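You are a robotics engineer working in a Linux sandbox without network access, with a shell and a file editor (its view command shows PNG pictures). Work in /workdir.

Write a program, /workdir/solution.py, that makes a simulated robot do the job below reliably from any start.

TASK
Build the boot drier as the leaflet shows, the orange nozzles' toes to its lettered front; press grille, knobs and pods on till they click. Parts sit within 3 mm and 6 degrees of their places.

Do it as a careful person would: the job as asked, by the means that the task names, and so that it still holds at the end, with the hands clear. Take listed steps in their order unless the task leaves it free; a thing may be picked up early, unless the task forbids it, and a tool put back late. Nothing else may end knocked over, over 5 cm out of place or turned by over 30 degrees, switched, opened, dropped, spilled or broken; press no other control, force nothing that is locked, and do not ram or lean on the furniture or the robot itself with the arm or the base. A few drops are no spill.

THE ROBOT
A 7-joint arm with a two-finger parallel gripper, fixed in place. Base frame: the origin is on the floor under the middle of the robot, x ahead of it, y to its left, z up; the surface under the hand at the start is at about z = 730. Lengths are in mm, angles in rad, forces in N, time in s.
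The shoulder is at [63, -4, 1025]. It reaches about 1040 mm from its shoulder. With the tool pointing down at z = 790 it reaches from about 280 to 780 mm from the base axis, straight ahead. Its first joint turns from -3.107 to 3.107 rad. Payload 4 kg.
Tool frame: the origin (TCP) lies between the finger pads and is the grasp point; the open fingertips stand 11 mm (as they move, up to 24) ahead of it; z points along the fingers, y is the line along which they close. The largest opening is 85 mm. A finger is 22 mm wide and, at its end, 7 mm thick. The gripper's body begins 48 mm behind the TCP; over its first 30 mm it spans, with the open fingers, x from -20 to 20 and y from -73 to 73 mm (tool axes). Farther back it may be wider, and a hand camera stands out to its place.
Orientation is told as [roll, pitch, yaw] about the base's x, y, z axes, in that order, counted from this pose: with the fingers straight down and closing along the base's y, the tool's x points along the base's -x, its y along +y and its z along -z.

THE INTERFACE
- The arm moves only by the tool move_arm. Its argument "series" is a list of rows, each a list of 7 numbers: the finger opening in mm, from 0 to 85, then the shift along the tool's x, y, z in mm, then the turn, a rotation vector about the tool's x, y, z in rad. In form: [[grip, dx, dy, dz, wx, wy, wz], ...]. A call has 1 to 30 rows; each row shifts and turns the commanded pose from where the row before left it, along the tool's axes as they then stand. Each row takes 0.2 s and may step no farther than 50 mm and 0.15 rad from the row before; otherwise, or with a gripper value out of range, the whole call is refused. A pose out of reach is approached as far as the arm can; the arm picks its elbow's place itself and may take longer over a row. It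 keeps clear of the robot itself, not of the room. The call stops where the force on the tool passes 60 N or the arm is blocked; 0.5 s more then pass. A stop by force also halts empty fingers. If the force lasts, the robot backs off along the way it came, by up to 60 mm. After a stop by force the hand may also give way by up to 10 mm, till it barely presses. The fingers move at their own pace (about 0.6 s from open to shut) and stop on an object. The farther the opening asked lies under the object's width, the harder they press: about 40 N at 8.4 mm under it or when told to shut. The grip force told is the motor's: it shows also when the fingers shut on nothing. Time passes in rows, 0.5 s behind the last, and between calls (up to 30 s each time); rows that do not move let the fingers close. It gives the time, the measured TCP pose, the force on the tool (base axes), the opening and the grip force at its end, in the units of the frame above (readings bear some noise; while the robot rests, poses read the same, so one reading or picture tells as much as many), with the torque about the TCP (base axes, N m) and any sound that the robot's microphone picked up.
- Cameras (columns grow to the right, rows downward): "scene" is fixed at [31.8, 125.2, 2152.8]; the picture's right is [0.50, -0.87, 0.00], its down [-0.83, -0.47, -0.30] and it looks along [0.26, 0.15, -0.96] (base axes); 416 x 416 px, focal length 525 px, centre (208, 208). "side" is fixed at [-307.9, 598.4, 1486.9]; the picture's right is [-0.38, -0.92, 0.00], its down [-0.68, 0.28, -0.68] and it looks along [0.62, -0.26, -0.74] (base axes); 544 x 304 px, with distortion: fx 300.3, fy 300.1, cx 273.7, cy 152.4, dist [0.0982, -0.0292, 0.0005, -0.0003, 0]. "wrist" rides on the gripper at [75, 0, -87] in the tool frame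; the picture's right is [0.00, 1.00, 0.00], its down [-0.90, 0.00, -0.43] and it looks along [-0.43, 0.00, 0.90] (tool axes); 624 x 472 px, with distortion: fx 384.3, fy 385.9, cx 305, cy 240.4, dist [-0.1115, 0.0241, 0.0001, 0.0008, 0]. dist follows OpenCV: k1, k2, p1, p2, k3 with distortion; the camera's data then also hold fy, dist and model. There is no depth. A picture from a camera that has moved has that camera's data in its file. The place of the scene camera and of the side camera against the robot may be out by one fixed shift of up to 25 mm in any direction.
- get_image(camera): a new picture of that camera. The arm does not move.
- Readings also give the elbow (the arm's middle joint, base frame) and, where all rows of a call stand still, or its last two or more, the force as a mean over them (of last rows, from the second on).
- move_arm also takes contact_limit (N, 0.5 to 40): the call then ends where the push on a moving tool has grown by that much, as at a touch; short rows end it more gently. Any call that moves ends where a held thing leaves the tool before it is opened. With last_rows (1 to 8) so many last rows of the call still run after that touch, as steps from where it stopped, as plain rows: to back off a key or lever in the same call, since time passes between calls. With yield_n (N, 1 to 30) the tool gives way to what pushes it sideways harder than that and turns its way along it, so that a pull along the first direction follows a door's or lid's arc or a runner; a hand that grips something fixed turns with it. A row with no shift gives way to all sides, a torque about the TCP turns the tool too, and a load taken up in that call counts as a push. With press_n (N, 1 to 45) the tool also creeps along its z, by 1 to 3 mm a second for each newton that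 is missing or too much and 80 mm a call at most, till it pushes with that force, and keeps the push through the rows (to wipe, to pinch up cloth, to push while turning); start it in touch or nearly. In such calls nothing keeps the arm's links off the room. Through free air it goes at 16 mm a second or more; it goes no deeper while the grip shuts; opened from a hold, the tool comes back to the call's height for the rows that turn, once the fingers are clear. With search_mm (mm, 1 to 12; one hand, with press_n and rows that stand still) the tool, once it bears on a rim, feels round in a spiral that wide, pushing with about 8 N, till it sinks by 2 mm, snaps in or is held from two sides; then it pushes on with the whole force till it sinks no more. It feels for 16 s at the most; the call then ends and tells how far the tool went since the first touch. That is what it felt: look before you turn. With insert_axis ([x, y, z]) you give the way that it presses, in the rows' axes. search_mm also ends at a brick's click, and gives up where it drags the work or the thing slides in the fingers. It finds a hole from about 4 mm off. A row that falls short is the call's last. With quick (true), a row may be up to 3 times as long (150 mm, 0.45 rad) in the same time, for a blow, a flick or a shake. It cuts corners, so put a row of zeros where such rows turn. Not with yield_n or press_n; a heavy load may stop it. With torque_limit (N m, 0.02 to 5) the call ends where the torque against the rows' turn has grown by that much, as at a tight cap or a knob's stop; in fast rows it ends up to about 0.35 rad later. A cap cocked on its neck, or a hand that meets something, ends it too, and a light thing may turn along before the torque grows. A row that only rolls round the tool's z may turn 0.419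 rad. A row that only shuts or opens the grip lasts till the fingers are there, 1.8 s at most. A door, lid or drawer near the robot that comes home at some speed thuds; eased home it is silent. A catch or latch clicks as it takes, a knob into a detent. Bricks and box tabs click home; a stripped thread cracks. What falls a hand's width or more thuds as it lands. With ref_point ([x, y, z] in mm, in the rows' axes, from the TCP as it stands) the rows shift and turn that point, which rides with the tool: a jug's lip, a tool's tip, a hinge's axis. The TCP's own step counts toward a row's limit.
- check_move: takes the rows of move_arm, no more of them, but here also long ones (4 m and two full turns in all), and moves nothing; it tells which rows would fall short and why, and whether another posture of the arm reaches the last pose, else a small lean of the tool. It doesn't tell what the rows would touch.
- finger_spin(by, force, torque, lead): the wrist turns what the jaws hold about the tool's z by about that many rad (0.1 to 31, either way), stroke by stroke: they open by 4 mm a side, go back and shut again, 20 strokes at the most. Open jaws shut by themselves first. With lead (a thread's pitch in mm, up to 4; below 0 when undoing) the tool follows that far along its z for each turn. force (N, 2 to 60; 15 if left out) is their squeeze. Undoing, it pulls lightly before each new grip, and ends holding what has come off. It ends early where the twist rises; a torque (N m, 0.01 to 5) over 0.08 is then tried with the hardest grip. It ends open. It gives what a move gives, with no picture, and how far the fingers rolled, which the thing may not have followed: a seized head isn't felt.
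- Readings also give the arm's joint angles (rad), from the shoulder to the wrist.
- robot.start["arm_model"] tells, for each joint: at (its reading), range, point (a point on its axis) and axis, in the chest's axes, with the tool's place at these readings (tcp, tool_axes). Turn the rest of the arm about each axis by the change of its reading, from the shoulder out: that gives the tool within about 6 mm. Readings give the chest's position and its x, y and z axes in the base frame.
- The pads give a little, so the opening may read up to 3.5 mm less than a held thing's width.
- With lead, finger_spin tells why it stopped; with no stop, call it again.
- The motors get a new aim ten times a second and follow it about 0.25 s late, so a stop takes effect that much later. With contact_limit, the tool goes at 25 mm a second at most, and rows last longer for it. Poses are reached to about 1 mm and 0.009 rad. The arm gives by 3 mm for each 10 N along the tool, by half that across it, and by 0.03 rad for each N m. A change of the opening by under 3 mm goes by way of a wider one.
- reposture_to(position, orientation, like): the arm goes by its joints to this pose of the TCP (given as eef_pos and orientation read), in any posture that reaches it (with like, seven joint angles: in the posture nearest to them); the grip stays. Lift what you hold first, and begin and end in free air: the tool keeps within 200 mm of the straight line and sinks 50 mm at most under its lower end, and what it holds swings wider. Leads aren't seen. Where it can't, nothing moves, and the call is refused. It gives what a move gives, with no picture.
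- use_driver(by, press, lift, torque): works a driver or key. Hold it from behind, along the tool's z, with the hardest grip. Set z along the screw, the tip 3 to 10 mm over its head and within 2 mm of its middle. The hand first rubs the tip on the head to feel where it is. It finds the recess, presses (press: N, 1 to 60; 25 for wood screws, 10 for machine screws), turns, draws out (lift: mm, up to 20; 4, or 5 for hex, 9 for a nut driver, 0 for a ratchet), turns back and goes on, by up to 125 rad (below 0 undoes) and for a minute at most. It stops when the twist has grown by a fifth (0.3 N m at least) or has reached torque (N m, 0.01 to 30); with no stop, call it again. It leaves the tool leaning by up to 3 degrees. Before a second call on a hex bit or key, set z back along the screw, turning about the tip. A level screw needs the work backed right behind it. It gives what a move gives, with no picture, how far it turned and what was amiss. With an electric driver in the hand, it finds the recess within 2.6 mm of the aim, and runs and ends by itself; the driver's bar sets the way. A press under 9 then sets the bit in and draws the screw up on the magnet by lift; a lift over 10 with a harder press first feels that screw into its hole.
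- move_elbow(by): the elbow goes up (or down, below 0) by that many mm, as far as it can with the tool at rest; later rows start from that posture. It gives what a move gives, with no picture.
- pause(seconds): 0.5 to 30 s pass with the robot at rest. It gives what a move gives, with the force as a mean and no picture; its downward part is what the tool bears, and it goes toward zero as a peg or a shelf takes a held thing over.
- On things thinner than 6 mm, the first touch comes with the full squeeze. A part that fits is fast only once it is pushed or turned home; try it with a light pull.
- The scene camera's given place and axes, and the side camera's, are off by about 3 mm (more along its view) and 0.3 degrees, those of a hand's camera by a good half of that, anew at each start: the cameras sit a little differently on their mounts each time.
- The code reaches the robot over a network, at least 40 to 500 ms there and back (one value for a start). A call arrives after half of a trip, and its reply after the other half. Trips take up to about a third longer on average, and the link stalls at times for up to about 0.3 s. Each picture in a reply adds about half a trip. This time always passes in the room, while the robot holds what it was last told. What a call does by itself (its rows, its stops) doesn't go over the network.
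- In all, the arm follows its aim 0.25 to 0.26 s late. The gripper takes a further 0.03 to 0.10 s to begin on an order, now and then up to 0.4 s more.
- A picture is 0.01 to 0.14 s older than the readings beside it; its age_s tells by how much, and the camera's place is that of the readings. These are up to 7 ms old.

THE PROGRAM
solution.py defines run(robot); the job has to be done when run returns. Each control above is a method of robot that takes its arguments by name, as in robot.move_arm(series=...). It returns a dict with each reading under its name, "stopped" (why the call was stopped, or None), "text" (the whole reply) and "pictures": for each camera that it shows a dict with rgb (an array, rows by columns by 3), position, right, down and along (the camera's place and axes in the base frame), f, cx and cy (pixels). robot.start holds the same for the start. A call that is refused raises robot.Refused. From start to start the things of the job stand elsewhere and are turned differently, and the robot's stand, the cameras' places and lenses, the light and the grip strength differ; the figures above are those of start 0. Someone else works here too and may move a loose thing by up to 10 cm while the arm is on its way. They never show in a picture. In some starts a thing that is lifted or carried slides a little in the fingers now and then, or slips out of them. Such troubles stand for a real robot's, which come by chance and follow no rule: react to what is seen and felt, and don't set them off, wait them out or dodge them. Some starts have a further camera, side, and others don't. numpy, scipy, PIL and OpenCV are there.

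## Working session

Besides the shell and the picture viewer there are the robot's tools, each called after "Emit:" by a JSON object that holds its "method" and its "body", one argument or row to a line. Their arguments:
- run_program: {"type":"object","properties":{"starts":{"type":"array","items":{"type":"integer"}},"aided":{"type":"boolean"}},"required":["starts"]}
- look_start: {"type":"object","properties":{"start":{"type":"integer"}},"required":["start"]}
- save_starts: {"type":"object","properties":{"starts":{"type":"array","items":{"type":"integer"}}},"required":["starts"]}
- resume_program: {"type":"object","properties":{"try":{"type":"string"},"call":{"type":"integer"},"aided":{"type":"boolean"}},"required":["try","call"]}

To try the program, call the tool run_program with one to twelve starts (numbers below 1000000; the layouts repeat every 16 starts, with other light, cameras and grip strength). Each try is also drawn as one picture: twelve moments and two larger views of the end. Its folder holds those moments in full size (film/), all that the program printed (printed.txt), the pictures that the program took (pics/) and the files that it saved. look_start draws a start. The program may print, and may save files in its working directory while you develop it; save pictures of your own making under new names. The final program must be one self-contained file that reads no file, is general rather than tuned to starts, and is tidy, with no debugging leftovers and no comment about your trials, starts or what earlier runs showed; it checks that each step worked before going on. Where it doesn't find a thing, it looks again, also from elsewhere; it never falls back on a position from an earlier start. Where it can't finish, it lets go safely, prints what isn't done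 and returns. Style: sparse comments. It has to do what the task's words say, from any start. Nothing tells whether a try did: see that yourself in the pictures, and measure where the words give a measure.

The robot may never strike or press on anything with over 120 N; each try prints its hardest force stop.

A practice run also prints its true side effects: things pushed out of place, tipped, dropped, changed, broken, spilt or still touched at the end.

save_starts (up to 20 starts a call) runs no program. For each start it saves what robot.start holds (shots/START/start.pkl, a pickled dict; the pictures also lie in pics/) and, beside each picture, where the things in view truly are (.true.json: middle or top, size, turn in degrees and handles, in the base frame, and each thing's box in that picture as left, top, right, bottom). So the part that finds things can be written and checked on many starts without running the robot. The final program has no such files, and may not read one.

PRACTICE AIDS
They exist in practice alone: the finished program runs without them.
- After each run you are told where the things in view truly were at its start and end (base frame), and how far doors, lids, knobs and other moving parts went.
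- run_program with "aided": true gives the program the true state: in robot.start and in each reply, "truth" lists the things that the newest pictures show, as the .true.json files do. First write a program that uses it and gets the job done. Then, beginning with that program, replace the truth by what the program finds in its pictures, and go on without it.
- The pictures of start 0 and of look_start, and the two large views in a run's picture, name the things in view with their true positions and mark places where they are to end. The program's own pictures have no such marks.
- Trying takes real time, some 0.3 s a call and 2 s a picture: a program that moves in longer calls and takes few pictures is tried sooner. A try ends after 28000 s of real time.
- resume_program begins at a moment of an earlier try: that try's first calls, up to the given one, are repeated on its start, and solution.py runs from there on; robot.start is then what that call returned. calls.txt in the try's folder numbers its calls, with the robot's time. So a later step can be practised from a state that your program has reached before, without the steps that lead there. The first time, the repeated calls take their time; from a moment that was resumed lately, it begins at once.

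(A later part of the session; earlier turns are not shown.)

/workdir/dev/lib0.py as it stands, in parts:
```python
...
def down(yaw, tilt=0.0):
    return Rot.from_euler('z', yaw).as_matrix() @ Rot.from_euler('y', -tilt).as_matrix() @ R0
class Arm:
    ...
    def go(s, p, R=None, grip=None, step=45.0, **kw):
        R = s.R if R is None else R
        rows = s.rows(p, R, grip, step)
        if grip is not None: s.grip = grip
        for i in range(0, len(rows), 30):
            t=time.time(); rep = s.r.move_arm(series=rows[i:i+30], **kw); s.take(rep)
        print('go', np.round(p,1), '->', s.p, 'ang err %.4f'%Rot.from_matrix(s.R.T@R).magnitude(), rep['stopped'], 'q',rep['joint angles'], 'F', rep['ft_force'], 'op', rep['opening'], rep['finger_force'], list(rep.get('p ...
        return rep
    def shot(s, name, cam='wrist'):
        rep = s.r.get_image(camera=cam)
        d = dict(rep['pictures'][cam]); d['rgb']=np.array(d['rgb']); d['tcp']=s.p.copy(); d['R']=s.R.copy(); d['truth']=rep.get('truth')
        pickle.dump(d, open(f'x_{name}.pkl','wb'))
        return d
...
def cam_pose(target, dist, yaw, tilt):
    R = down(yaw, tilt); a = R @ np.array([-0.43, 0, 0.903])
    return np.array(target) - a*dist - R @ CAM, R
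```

Emit:
{"method": "run_program", "body": {
  "starts": [0],
  "aided": true
}}

```text
start 0: the program ran to its end; ended at 30 s after 23 calls; force stops 0; side effects: none; picture: runs/003_start0/film.png
truly, at the start (base frame, mm): black riser pipe middle [256.0, 576.0, 789.0], turned 63.0 degrees; drip cup middle [117.0, 449.0, 750.0], turned -45.0 degrees; black riser pipe middle [202.0, 408.0, 789.0], turned -126.0 degrees; drip cup middle [18.0, 548.0, 750.0], turned -45.0 degrees; grey extension pipe middle [249.0, 686.0, 779.0], turned -45.0 degrees; boot nozzle middle [103.0, 642.0, 775.0], turned -45.0 degrees; cone nozzle middle [190.0, 622.0, 783.0], turned -45.0 degrees; black riser pipe middle [663.0, 304.0, 789.0], turned -65.0 degrees; drip cup middle [403.0, 110.0, 750.0], turned -11.0 degrees; black riser pipe middle [762.0, 298.0, 777.0], turned -171.0 degrees; drip cup middle [532.0, 62.0, 750.0], turned -115.0 degrees; grey extension pipe middle [370.0, 291.0, 779.0], turned -100.0 degrees; boot nozzle middle [650.0, 96.0, 775.0], turned -45.0 degrees; cone nozzle middle [629.0, 183.0, 783.0], turned -45.0 degrees; air filter middle [175.0, 513.0, 751.0], turned -45.0 degrees; scent pod middle [260.0, 348.0, 758.0], turned -124.0 degrees
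truly, at the end (base frame, mm): black riser pipe middle [256.0, 576.0, 789.0], turned 63.0 degrees; drip cup middle [117.0, 449.0, 750.0], turned -45.0 degrees; black riser pipe middle [202.0, 408.0, 789.0], turned -126.0 degrees; drip cup middle [18.0, 548.0, 750.0], turned -45.0 degrees; grey extension pipe middle [249.0, 686.0, 779.0], turned -45.0 degrees; boot nozzle middle [103.0, 642.0, 775.0], turned -45.0 degrees; cone nozzle middle [190.0, 622.0, 783.0], turned -45.0 degrees; black riser pipe middle [663.0, 304.0, 789.0], turned -65.0 degrees; drip cup middle [403.0, 110.0, 750.0], turned -11.0 degrees; black riser pipe middle [762.0, 298.0, 777.0], turned -171.0 degrees; drip cup middle [532.0, 62.0, 750.0], turned -115.0 degrees; grey extension pipe middle [370.0, 291.0, 779.0], turned -100.0 degrees; boot nozzle middle [650.0, 96.0, 775.0], turned -45.0 degrees; cone nozzle middle [629.0, 183.0, 783.0], turned -45.0 degrees; air filter middle [175.0, 513.0, 751.0], turned -45.0 degrees; scent pod middle [260.0, 348.0, 758.0], turned -124.0 degrees
.0 [] t 0.9
t: 0.9
eef_pos: [369.7, 273.6, 1033.5]
orientation: [0.002, -0.002, 0.0]
ft_force: [-0.2, 0.0, -0.1]
moment: [-0.03, 0.0, 0.03]
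opening: 85.0
finger_force: 0.0
joint angles: [0.576, 0.276, -0.19, 1.581, 0.054, 1.288, 2.367]
elbow: [157.3, 57.1, 1430.9]
joints allow a turn about the tool's z of: [6.283, -0.698]
chest position: [-0.1, -0.0, 1024.7]
chest axes: [[1.0, 0.0, 0.0], [0.0, 1.0, 0.0], [0.0, 0.0, 1.0]]
dict_keys(['stopped', 'text', 't', 'eef_pos', 'orientation', 'ft_force', 'moment', 'opening', 'finger_force', 'joint angles', 'elbow', "joints allow a turn about the tool's z of", 'chest position', 'chest axes', 'truth', 'pictures'])
go [ 389.8  492.8 1004.2] -> [ 389.3  492.  1002.8] ang err 0.0052 None q [0.993, 0.4, -0.176, 1.691, 0.637, 0.613, 2.182] F [-0.3, 0.1, 0.6] op 85.0 0.0 [] t 3.2
go [ 474.6  712.5 1005.3] -> [ 475.5  712.1 1006.9] ang err 0.0095 None q [1.094, 1.026, -0.251, 0.503, 0.574, 1.143, 2.471] F [-0.2, 1.7, -0.4] op 85.0 0.0 [] t 5.8
go [ 550.   607.2 1005.3] -> [ 551.4  607.5 1005.7] ang err 0.0092 None q [0.84, 0.827, -0.304, 0.935, 0.555, 0.876, 2.534] F [-0.9, -0.3, -0.3] op 85.0 0.1 [] t 8.0
go [ 625.4  501.9 1005.3] -> [ 624.8  500.6 1006.8] ang err 0.0020 None q [0.576, 0.754, -0.384, 1.094, 0.511, 0.777, 2.71] F [0.1, 0.0, 0.0] op 85.0 0.1 [] t 10.0
go [438.1 686.4 927.4] -> [439.8 687.2 924.4] ang err 0.0045 None q [1.115, 0.925, -0.169, 0.979, 0.635, 0.806, 2.231] F [-0.2, -0.1, 0.1] op 85.0 0.1 [] t 13.4
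go [513.5 581.1 927.4] -> [510.5 583.8 929.5] ang err 0.0035 None q [0.904, 0.78, -0.185, 1.269, 0.62, 0.614, 2.339] F [0.4, -0.7, 0.0] op 85.0 0.1 [] t 16.1
go [588.9 475.8 927.4] -> [592.  474.6 927.1] ang err 0.0027 None q [0.597, 0.724, -0.293, 1.412, 0.606, 0.49, 2.541] F [0.2, 0.2, -0.1] op 85.0 0.1 [] t 18.1
go [419.2 672.8 870.6] -> [416.7 670.8 871. ] ang err 0.0077 None q [1.061, 1.021, -0.274, 0.867, 0.527, 0.974, 2.356] F [-0.2, 0.2, -0.8] op 85.0 0.0 [] t 21.3
go [494.6 567.5 870.6] -> [496.8 567.8 870.4] ang err 0.0080 None q [0.829, 0.897, -0.307, 1.154, 0.543, 0.801, 2.464] F [-0.1, -0.3, -0.3] op 85.0 0.0 [] t 23.9
go [570.  462.2 870.6] -> [568.6 463.6 868.6] ang err 0.0038 None q [0.581, 0.831, -0.346, 1.314, 0.506, 0.679, 2.648] F [0.1, 0.6, -0.8] op 85.0 0.0 [] t 26.0
go [ 380  380 1050] -> [ 380.9  378.1 1049.7] ang err 0.0032 None q [0.572, 0.503, -0.504, 1.244, 0.234, 1.45, 2.592] F [-0.7, 0.3, -0.3] op 85.0 0.0 [] t 29.4
dict_keys(['stopped', 'text', 'taken', 'truth', 'pictures'])
```

```bash
cd /workdir; ls -R runs/003_start0 | head -70; cat runs/003_start0/calls.txt | head
```

```text
runs/003_start0:
calls.txt
film
film.png
pics
printed.txt
solution.py
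x_leaf.pkl
x_leaf0.pkl
x_leaf1.pkl
x_leaf2.pkl
x_leaf3.pkl
x_leaf4.pkl
x_leaf5.pkl
x_leaf6.pkl
x_leaf7.pkl
x_leaf8.pkl

runs/003_start0/film:
00_0s.png
01_6s.png
02_6s.png
03_14s.png
04_14s.png
05_21s.png
06_21s.png
07_30s.png
08_30s.png
09_30s.png
10_30s.png
11_30s.png

runs/003_start0/pics:
000_scene.json
000_scene.png
000_side.json
000_side.png
000_wrist.json
000_wrist.png
003_wrist.json
003_wrist.png
006_wrist.json
006_wrist.png
008_wrist.json
008_wrist.png
010_wrist.json
010_wrist.png
013_wrist.json
013_wrist.png
015_wrist.json
015_wrist.png
017_wrist.json
017_wrist.png
020_wrist.json
020_wrist.png
022_wrist.json
022_wrist.png
024_wrist.json
024_wrist.png
027_scene.json
027_scene.png
1 0.9 s move_arm
2 3.2 s move_arm
3 3.5 s get_image
4 5.8 s move_arm
5 6.1 s get_image
6 8.0 s move_arm
7 8.3 s get_image
8 10.0 s move_arm
9 10.3 s get_image
10 13.4 s move_arm
```

```bash
cd /workdir; python3 -c "
import cv2,numpy as np
f=lambda n:cv2.imread(f'runs/003_start0/pics/{n:03d}_wrist.png')
ims=[f(n)[::-1,::-1] for n in (6,8,10,13,15,17,20,22,24)]
cv2.imwrite('v/a.png',np.vstack([np.hstack(ims[i:i+3]) for i in (0,3,6)]))
cv2.imwrite('v/b.png',cv2.resize(f(3)[::-1,::-1],None,fx=2,fy=2,interpolation=cv2.INTER_CUBIC))
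"
```

```text
(no output)
```

View /workdir/v/a.png

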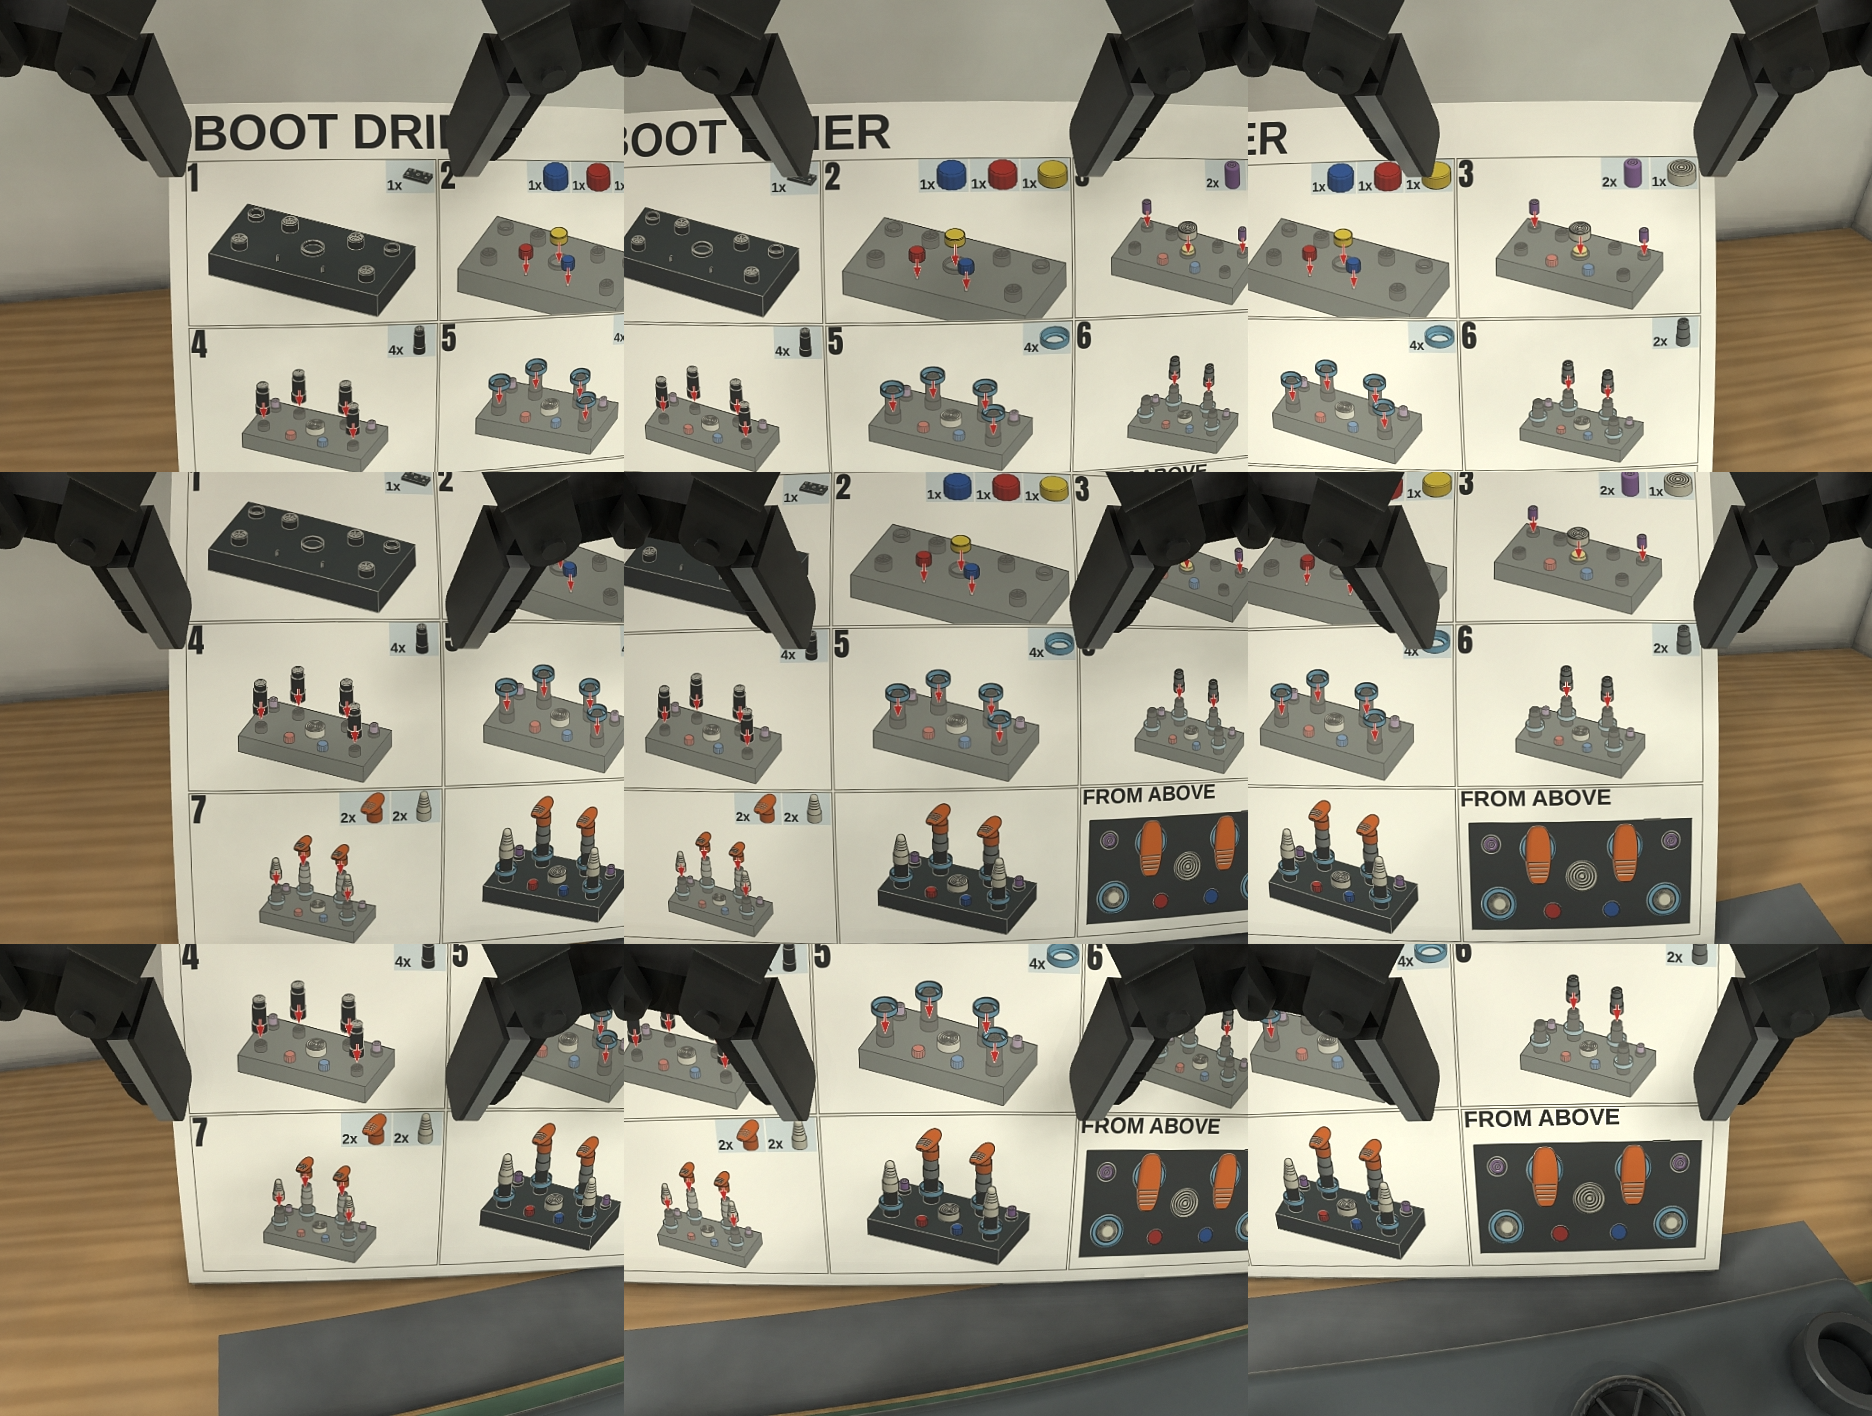

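```bash
cd /workdir; python3 -c "
import cv2,numpy as np
f=lambda n:cv2.imread(f'runs/003_start0/pics/{n:03d}_wrist.png')[::-1,::-1]
z=lambda im:cv2.resize(im,None,fx=3,fy=3,interpolation=cv2.INTER_CUBIC)
a=z(f(22)[170:330,200:460]); b=z(f(24)[165:325,210:470]); c=z(f(22)[0:160,200:460]); d=z(f(6)[160:320,185:445])
cv2.imwrite('v/a.png',np.vstack([np.hstack([a,b]),np.hstack([c,d])]))
"
```

```text
(no output)
```

View /workdir/v/a.png

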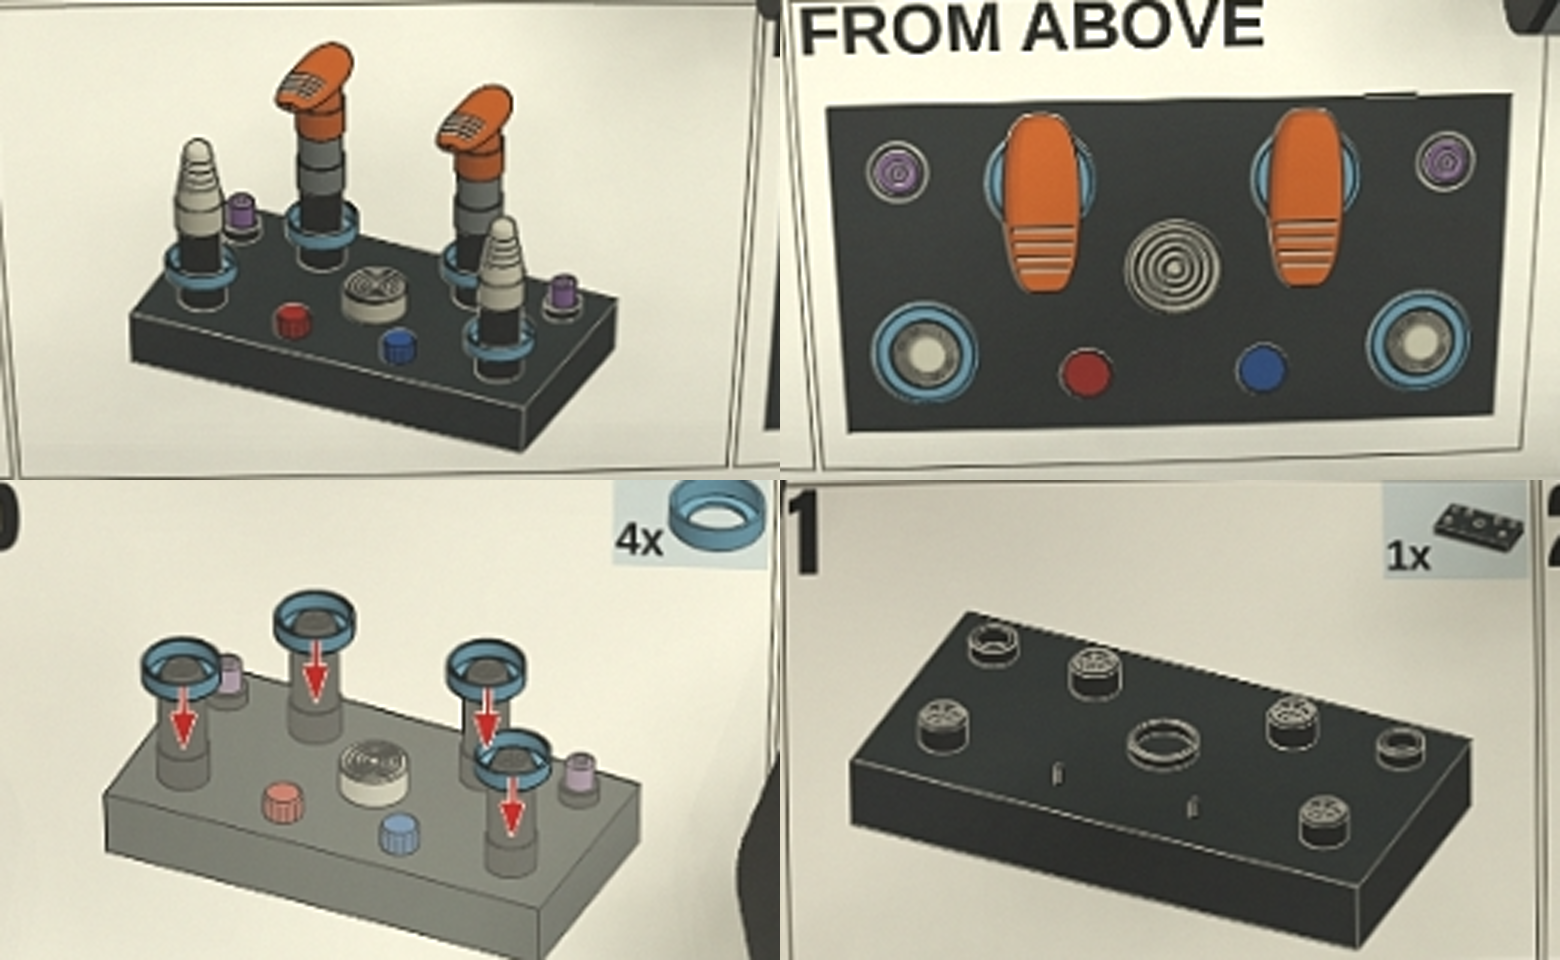

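```bash
cd /workdir; cat dev/lib0.py > solution.py; cat >> solution.py <<'EOF'
def run(robot):
    a = Arm(robot)
    def view(name, t, dist, yaw, tilt):
        p,R = cam_pose(t, dist, yaw, tilt)
        a.go(p,R,step=40); a.go(p,R); a.shot(name)
    a.go(a.p+[0,0,30])
    view('base0',[435,405,790],380,0.5,-0.2)
    view('base1',[435,405,790],300,0.3,0.2)
    view('base2',[340,510,800],190,0.5,0.0)
    view('base3',[410,410,800],190,0.4,0.0)
    view('base4',[530,330,800],190,0.2,0.0)
    view('base5',[400,400,790],260,0.4,0.65)
    view('riser0',[202,408,790],190,0.6,0.0)
    view('riser1',[202,408,790],240,-0.2,0.65)
    view('cup0',[117,449,750],200,0.6,0.0)
    view('cup1',[145,480,750],280,0.0,0.5)
    view('boot0',[130,642,775],210,0.8,0.0)
    view('boot1',[130,642,775],250,0.78,0.65)
    view('boot2',[130,642,775],260,-0.78,0.55)
    a.go([300,400,1000],down(0.3))
    view('pod0',[280,320,760],210,0.3,0.0)
    view('pod1',[300,300,760],250,-0.6,0.6)
    view('gr0',[630,-30,745],200,-0.4,0.0)
    view('gr1',[630,-30,745],220,-0.4,0.7)
    view('boot3',[650,96,775],230,-0.4,0.7)
    view('boot4',[650,96,775],200,-0.78,-0.3)
    view('boot5',[650,96,775],240,-2.35,0.6)
    a.go([450,100,1050],down(-2.35))
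    view('base6',[435,405,790],330,-2.35,-0.1)
    view('base7',[435,405,790],330,-3.9,-0.0)
    view('base8',[435,405,790],330,-0.8,-0.0) if False else None
EOF
```

```text
(no output)
```

Emit:
{"method": "run_program", "body": {
  "starts": [0],
  "aided": true
}}

```text
start 0: the program ran to its end; ended at 95 s after 69 calls; force stops 0; side effects: none; picture: runs/004_start0/film.png
truly, at the start (base frame, mm): black riser pipe middle [256.0, 576.0, 789.0], turned 63.0 degrees; drip cup middle [117.0, 449.0, 750.0], turned -45.0 degrees; black riser pipe middle [202.0, 408.0, 789.0], turned -126.0 degrees; drip cup middle [18.0, 548.0, 750.0], turned -45.0 degrees; grey extension pipe middle [249.0, 686.0, 779.0], turned -45.0 degrees; boot nozzle middle [103.0, 642.0, 775.0], turned -45.0 degrees; cone nozzle middle [190.0, 622.0, 783.0], turned -45.0 degrees; black riser pipe middle [663.0, 304.0, 789.0], turned -65.0 degrees; drip cup middle [403.0, 110.0, 750.0], turned -11.0 degrees; black riser pipe middle [762.0, 298.0, 777.0], turned -171.0 degrees; drip cup middle [532.0, 62.0, 750.0], turned -115.0 degrees; grey extension pipe middle [370.0, 291.0, 779.0], turned -100.0 degrees; boot nozzle middle [650.0, 96.0, 775.0], turned -45.0 degrees; cone nozzle middle [629.0, 183.0, 783.0], turned -45.0 degrees; air filter middle [175.0, 513.0, 751.0], turned -45.0 degrees; scent pod middle [260.0, 348.0, 758.0], turned -124.0 degrees
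truly, at the end (base frame, mm): black riser pipe middle [256.0, 576.0, 789.0], turned 63.0 degrees; drip cup middle [117.0, 449.0, 750.0], turned -45.0 degrees; black riser pipe middle [202.0, 408.0, 789.0], turned -126.0 degrees; drip cup middle [18.0, 548.0, 750.0], turned -45.0 degrees; grey extension pipe middle [249.0, 686.0, 779.0], turned -45.0 degrees; boot nozzle middle [152.0, 692.0, 761.0], turned -88.0 degrees; cone nozzle middle [190.0, 622.0, 783.0], turned -45.0 degrees; black riser pipe middle [663.0, 304.0, 789.0], turned -65.0 degrees; drip cup middle [403.0, 110.0, 750.0], turned -11.0 degrees; black riser pipe middle [762.0, 298.0, 777.0], turned -171.0 degrees; drip cup middle [532.0, 62.0, 750.0], turned -115.0 degrees; grey extension pipe middle [370.0, 291.0, 779.0], turned -100.0 degrees; boot nozzle middle [650.0, 96.0, 775.0], turned -45.0 degrees; cone nozzle middle [629.0, 183.0, 783.0], turned -45.0 degrees; air filter middle [175.0, 513.0, 751.0], turned -45.0 degrees; scent pod middle [260.0, 348.0, 758.0], turned -124.0 degrees
.672, 0.262, 1.803, 0.41, 1.04, 0.778] F [0.7, -0.3, -0.2] op 85.0 0.0 [] t 60.3
go [619.9 -25.7 838.6] -> [617.6 -26.9 839.2] ang err 0.0042 None q [-0.14, 0.796, -0.161, 1.367, 0.134, 0.995, 2.691] F [0.3, 0.4, 0.3] op 85.0 0.1 [] t 64.6
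go [619.9 -25.7 838.6] -> [620.3 -25.  838.4] ang err 0.0032 None q [-0.133, 0.799, -0.159, 1.361, 0.138, 0.993, 2.684] F [-1.0, 0.2, 0.3] op 85.0 0.0 [] t 65.6
go [549.9   3.8 817.8] -> [550.1   3.3 817.9] ang err 0.0034 None q [0.806, 0.764, 0.784, 2.311, 0.204, -0.344, 2.197] F [0.8, -0.6, -0.4] op 85.0 0.1 [] t 68.3
go [549.9   3.8 817.8] -> [550.    3.6 817.3] ang err 0.0040 None q [0.81, 0.768, 0.785, 2.311, 0.201, -0.342, 2.197] F [0.3, 0.3, 0.0] op 85.0 0.1 [] t 69.3
go [561.6 133.4 851.9] -> [561.8 131.5 848.6] ang err 0.0062 None q [1.182, 0.777, 0.883, 2.091, 0.07, 0.065, 2.075] F [-0.4, -0.1, -0.2] op 85.0 0.1 [] t 71.3
go [561.6 133.4 851.9] -> [562.  133.6 853.4] ang err 0.0042 None q [1.189, 0.766, 0.887, 2.087, 0.073, 0.077, 2.075] F [0.5, 1.5, 0.2] op 85.0 0.0 [] t 72.3
go [662.2  83.9 867.7] -> [661.4  86.7 868.8] ang err 0.0050 None q [0.054, 1.037, 0.07, 0.775, -0.274, 1.552, 2.389] F [-0.6, 1.4, -0.3] op 85.0 0.0 [] t 75.2
go [662.2  83.9 867.7] -> [662.7  83.7 867.4] ang err 0.0036 None q [0.051, 1.038, 0.072, 0.773, -0.271, 1.548, 2.393] F [-0.3, -0.4, 0.6] op 85.0 0.1 [] t 76.2
go [717.8 164.7 866.1] -> [693.8 129.  866.9] ang err 0.7423 None q [0.272, 1.361, 0.36, 0.033, -0.201, 1.997, 1.255] F [-0.2, 0.1, 0.6] op 85.0 0.1 [] t 79.3
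go [717.8 164.7 866.1] -> [692.8 130.6 866.6] ang err 0.7324 None q [0.279, 1.358, 0.363, 0.042, -0.199, 1.993, 1.244] F [0.1, 0.3, 0.5] op 85.0 0.2 [] t 80.3
go [ 450  100 1050] -> [ 450.1   98.6 1051.4] ang err 0.0092 None q [0.63, 0.239, 0.501, 1.59, -0.12, 1.34, 0.684] F [-0.4, -0.2, 0.1] op 85.0 0.0 [] t 84.0
go [ 467.   437.4 1006.6] -> [ 467.   435.9 1005.7] ang err 0.0084 None q [1.009, 0.665, 0.389, 1.07, -0.248, 1.353, 0.122] F [0.6, -0.1, -0.4] op 85.0 0.1 [] t 87.4
go [ 467.   437.4 1006.6] -> [ 467.2  438.7 1007. ] ang err 0.0041 None q [1.005, 0.665, 0.386, 1.068, -0.251, 1.347, 0.127] F [-0.2, -1.1, -0.4] op 85.0 0.2 [] t 89.3
go [ 483.6  359.  1001. ] -> [486.3 358.8 999.3] ang err 0.0043 None q [1.051, 0.693, 0.726, 1.136, -0.44, 1.463, -1.161] F [0.5, -0.3, -0.2] op 85.0 0.1 [] t 93.0
go [ 483.6  359.  1001. ] -> [ 483.6  358.6 1001.4] ang err 0.0031 None q [1.058, 0.686, 0.728, 1.143, -0.435, 1.461, -1.162] F [0.7, -0.1, -0.1] op 85.0 0.0 [] t 94.0
```

```bash
cd /workdir; sed -n 1,34p runs/004_start0/printed.txt | cut -c1-190; python3 -c "
import cv2,numpy as np,pickle
f=lambda n:pickle.load(open(f'runs/004_start0/x_{n}.pkl','rb'))['rgb'][::-1,::-1,::-1]
def sheet(names,out):
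    ims=[f(n) for n in names]
    while len(ims)%3: ims.append(ims[0]*0)
    cv2.imwrite(out,np.vstack([np.hstack(ims[i:i+3]) for i in range(0,len(ims),3)]))
sheet(['base0','base1','base2','base3','base4','base5','base6','base7'],'v/a.png')
sheet(['riser0','riser1','cup0','cup1','boot0','boot1','boot2','pod0','pod1'],'v/b.png')
sheet(['gr0','gr1','boot3','boot4','boot5'],'v/c.png')
"
```

```text
go [ 369.6  273.6 1033.8] -> [ 369.7  273.6 1033.5] ang err 0.0028 None q [0.576, 0.276, -0.19, 1.581, 0.054, 1.288, 2.367] F [-0.2, 0.0, -0.1] op 85.0 0.0 [] t 0.9
go [ 403.6  387.9 1058.6] -> [ 404.4  386.1 1059.9] ang err 0.0022 None q [0.679, 0.693, -0.307, 0.86, 0.112, 1.794, 2.719] F [-0.1, 0.0, 0.6] op 85.0 0.0 [] t 2.5
go [ 403.6  387.9 1058.6] -> [ 403.2  388.3 1058.4] ang err 0.0032 None q [0.682, 0.695, -0.307, 0.864, 0.112, 1.789, 2.714] F [0.2, -0.2, 1.0] op 85.0 0.0 [] t 3.5
go [349.5 378.6 959.5] -> [348.1 379.4 960.5] ang err 0.0080 None q [0.668, 0.417, -0.473, 1.695, 0.407, 0.963, 2.142] F [-0.3, 0.4, 0.2] op 85.0 0.1 [] t 5.8
go [349.5 378.6 959.5] -> [349.5 378.9 958.5] ang err 0.0036 None q [0.668, 0.421, -0.469, 1.696, 0.407, 0.96, 2.135] F [-0.2, -1.1, 0.7] op 85.0 0.1 [] t 6.8
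go [334.1 506.8 884.6] -> [336.5 507.6 885.8] ang err 0.0086 None q [0.812, 0.838, -0.525, 1.215, 0.405, 1.196, 2.3] F [-0.2, 0.8, -0.8] op 85.0 0.1 [] t 9.6
go [334.1 506.8 884.6] -> [332.2 506.7 883.8] ang err 0.0037 None q [0.815, 0.829, -0.524, 1.239, 0.41, 1.175, 2.286] F [-0.4, -0.4, 0.5] op 85.0 0.1 [] t 11.3
go [403.8 407.4 884.6] -> [404.1 406.6 885.1] ang err 0.0045 None q [0.574, 0.742, -0.527, 1.415, 0.396, 1.094, 2.374] F [-0.4, 0.2, -0.6] op 85.0 0.1 [] t 13.4
go [403.8 407.4 884.6] -> [404.4 407.5 884.2] ang err 0.0045 None q [0.576, 0.744, -0.527, 1.414, 0.396, 1.093, 2.372] F [-0.7, -0.6, -0.7] op 85.0 0.1 [] t 14.4
go [523.4 328.7 884.6] -> [524.3 328.5 883.9] ang err 0.0117 None q [0.372, 0.803, -0.464, 1.267, 0.349, 1.148, 2.487] F [0.4, 0.3, 0.0] op 85.0 0.1 [] t 16.4
go [523.4 328.7 884.6] -> [522.6 328.8 884. ] ang err 0.0030 None q [0.382, 0.799, -0.459, 1.272, 0.358, 1.148, 2.475] F [0.1, -0.2, -0.2] op 85.0 0.0 [] t 17.5
go [290.6 353.8 885.4] -> [290.5 350.8 884.4] ang err 0.0041 None q [1.492, 0.374, 0.162, 2.34, 1.515, 0.459, 0.777] F [-0.6, -0.3, -0.9] op 85.0 0.0 [] t 20.9
go [290.6 353.8 885.4] -> [291.  354.9 885.4] ang err 0.0042 None q [1.491, 0.375, 0.159, 2.327, 1.494, 0.461, 0.801] F [-0.7, -0.5, 0.6] op 85.0 0.1 [] t 21.9
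go [196.5 404.2 874.6] -> [196.9 405.1 874.4] ang err 0.0028 None q [0.843, 0.564, -0.585, 1.815, 0.394, 0.88, 2.133] F [0.0, -0.7, -0.7] op 85.0 0.1 [] t 24.7
go [196.5 404.2 874.6] -> [196.2 404.5 874.6] ang err 0.0020 None q [0.843, 0.562, -0.585, 1.819, 0.393, 0.878, 2.131] F [0.4, 0.6, -0.6] op 85.0 0.1 [] t 25.7
go [103.1 428.1 876.2] -> [101.2 428.8 877.2] ang err 0.0094 None q [1.857, 0.689, -0.014, 1.684, 0.621, 1.19, 0.705] F [0.9, 0.1, 0.3] op 85.0 0.1 [] t 28.6
go [103.1 428.1 876.2] -> [103.3 428.4 875.1] ang err 0.0065 None q [1.847, 0.695, -0.017, 1.679, 0.618, 1.192, 0.721] F [-0.8, 0.0, -0.2] op 85.0 0.1 [] t 29.6
go [107.9 442.8 843.6] -> [108.8 442.4 844. ] ang err 0.0085 None q [1.121, 0.635, -0.51, 1.787, 0.407, 0.827, 1.92] F [0.6, 0.0, 0.4] op 85.0 0.1 [] t 32.4
go [107.9 442.8 843.6] -> [108.5 443.3 843. ] ang err 0.0071 None q [1.119, 0.635, -0.508, 1.792, 0.405, 0.815, 1.911] F [-0.4, -0.5, 0.9] op 85.0 0.0 [] t 33.4
go [ 25.6 480.  873.8] -> [ 25.  480.1 873.9] ang err 0.0064 None q [1.873, 0.71, -0.098, 1.55, 0.574, 1.161, 0.881] F [-0.7, 0.1, -1.0] op 85.0 0.1 [] t 35.9
go [ 25.6 480.  873.8] -> [ 24.5 479.9 873.9] ang err 0.0053 None q [1.88, 0.705, -0.094, 1.56, 0.581, 1.152, 0.867] F [-1.1, 0.1, 0.5] op 85.0 0.1 [] t 36.9
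go [119.3 631.  877.6] -> [121.1 631.6 877.5] ang err 0.0064 None q [1.276, 0.977, -0.513, 0.935, 0.428, 1.321, 2.248] F [0.5, 1.2, -0.7] op 85.0 0.2 [] t 39.6
go [119.3 631.  877.6] -> [119.7 630.9 878.1] ang err 0.0028 None q [1.279, 0.972, -0.511, 0.946, 0.429, 1.314, 2.239] F [-0.2, -0.1, -0.4] op 85.0 0.1 [] t 40.6
go [ 51.9 564.8 865.8] -> [ 51.  564.6 865.3] ang err 0.0087 None q [1.784, 0.672, -0.157, 1.799, 1.182, 0.742, 1.093] F [0.6, 0.4, 0.0] op 85.0 0.0 [] t 43.8
go [ 51.9 564.8 865.8] -> [ 51.8 564.9 865.8] ang err 0.0069 None q [1.773, 0.674, -0.166, 1.789, 1.162, 0.747, 1.112] F [0.3, -0.6, -0.3] op 85.0 0.0 [] t 44.8
go [ 52.8 718.4 881.8] -> [ 52.3 665.7 877.7] ang err 0.5153 None q [1.806, 1.396, -0.091, 0.054, 0.637, 1.929, 1.192] F [-0.6, -0.2, 0.0] op 85.0 0.0 [] t 48.3
go [ 52.8 718.4 881.8] -> [ 52.4 665.5 877.3] ang err 0.5100 None q [1.808, 1.408, -0.089, 0.028, 0.637, 1.943, 1.196] F [-0.3, 0.6, -0.2] op 85.0 0.0 [] t 49.4
go [ 300  400 1000] -> [ 301.3  397.7 1000.2] ang err 0.0100 None q [0.67, 0.461, -0.538, 1.484, 0.239, 1.255, 2.208] F [0.8, -0.1, 0.2] op 85.0 0.0 [] t 53.5
go [265.4 315.5 862.6] -> [262.  315.6 859.7] ang err 0.0049 None q [0.646, 0.473, -0.478, 2.004, 0.318, 0.74, 2.121] F [0.2, -0.5, -0.9] op 85.0 0.0 [] t 55.3
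go [265.4 315.5 862.6] -> [266.2 316.5 864. ] ang err 0.0066 None q [0.632, 0.471, -0.487, 1.988, 0.314, 0.757, 2.143] F [0.3, 0.4, 1.0] op 85.0 0.1 [] t 56.4
go [213.2 359.4 856.2] -> [214.1 359.4 856. ] ang err 0.0026 None q [1.724, 0.674, 0.264, 1.799, 0.41, 1.042, 0.777] F [-0.3, -0.4, -0.1] op 85.0 0.1 [] t 59.3
go [213.2 359.4 856.2] -> [213.  358.8 856.1] ang err 0.0036 None q [1.724, 0.672, 0.262, 1.803, 0.41, 1.04, 0.778] F [0.7, -0.3, -0.2] op 85.0 0.0 [] t 60.3
go [619.9 -25.7 838.6] -> [617.6 -26.9 839.2] ang err 0.0042 None q [-0.14, 0.796, -0.161, 1.367, 0.134, 0.995, 2.691] F [0.3, 0.4, 0.3] op 85.0 0.1 [] t 64.6
go [619.9 -25.7 838.6] -> [620.3 -25.  838.4] ang err 0.0032 None q [-0.133, 0.799, -0.159, 1.361, 0.138, 0.993, 2.684] F [-1.0, 0.2, 0.3] op 85.0 0.0 [] t 65.6
```

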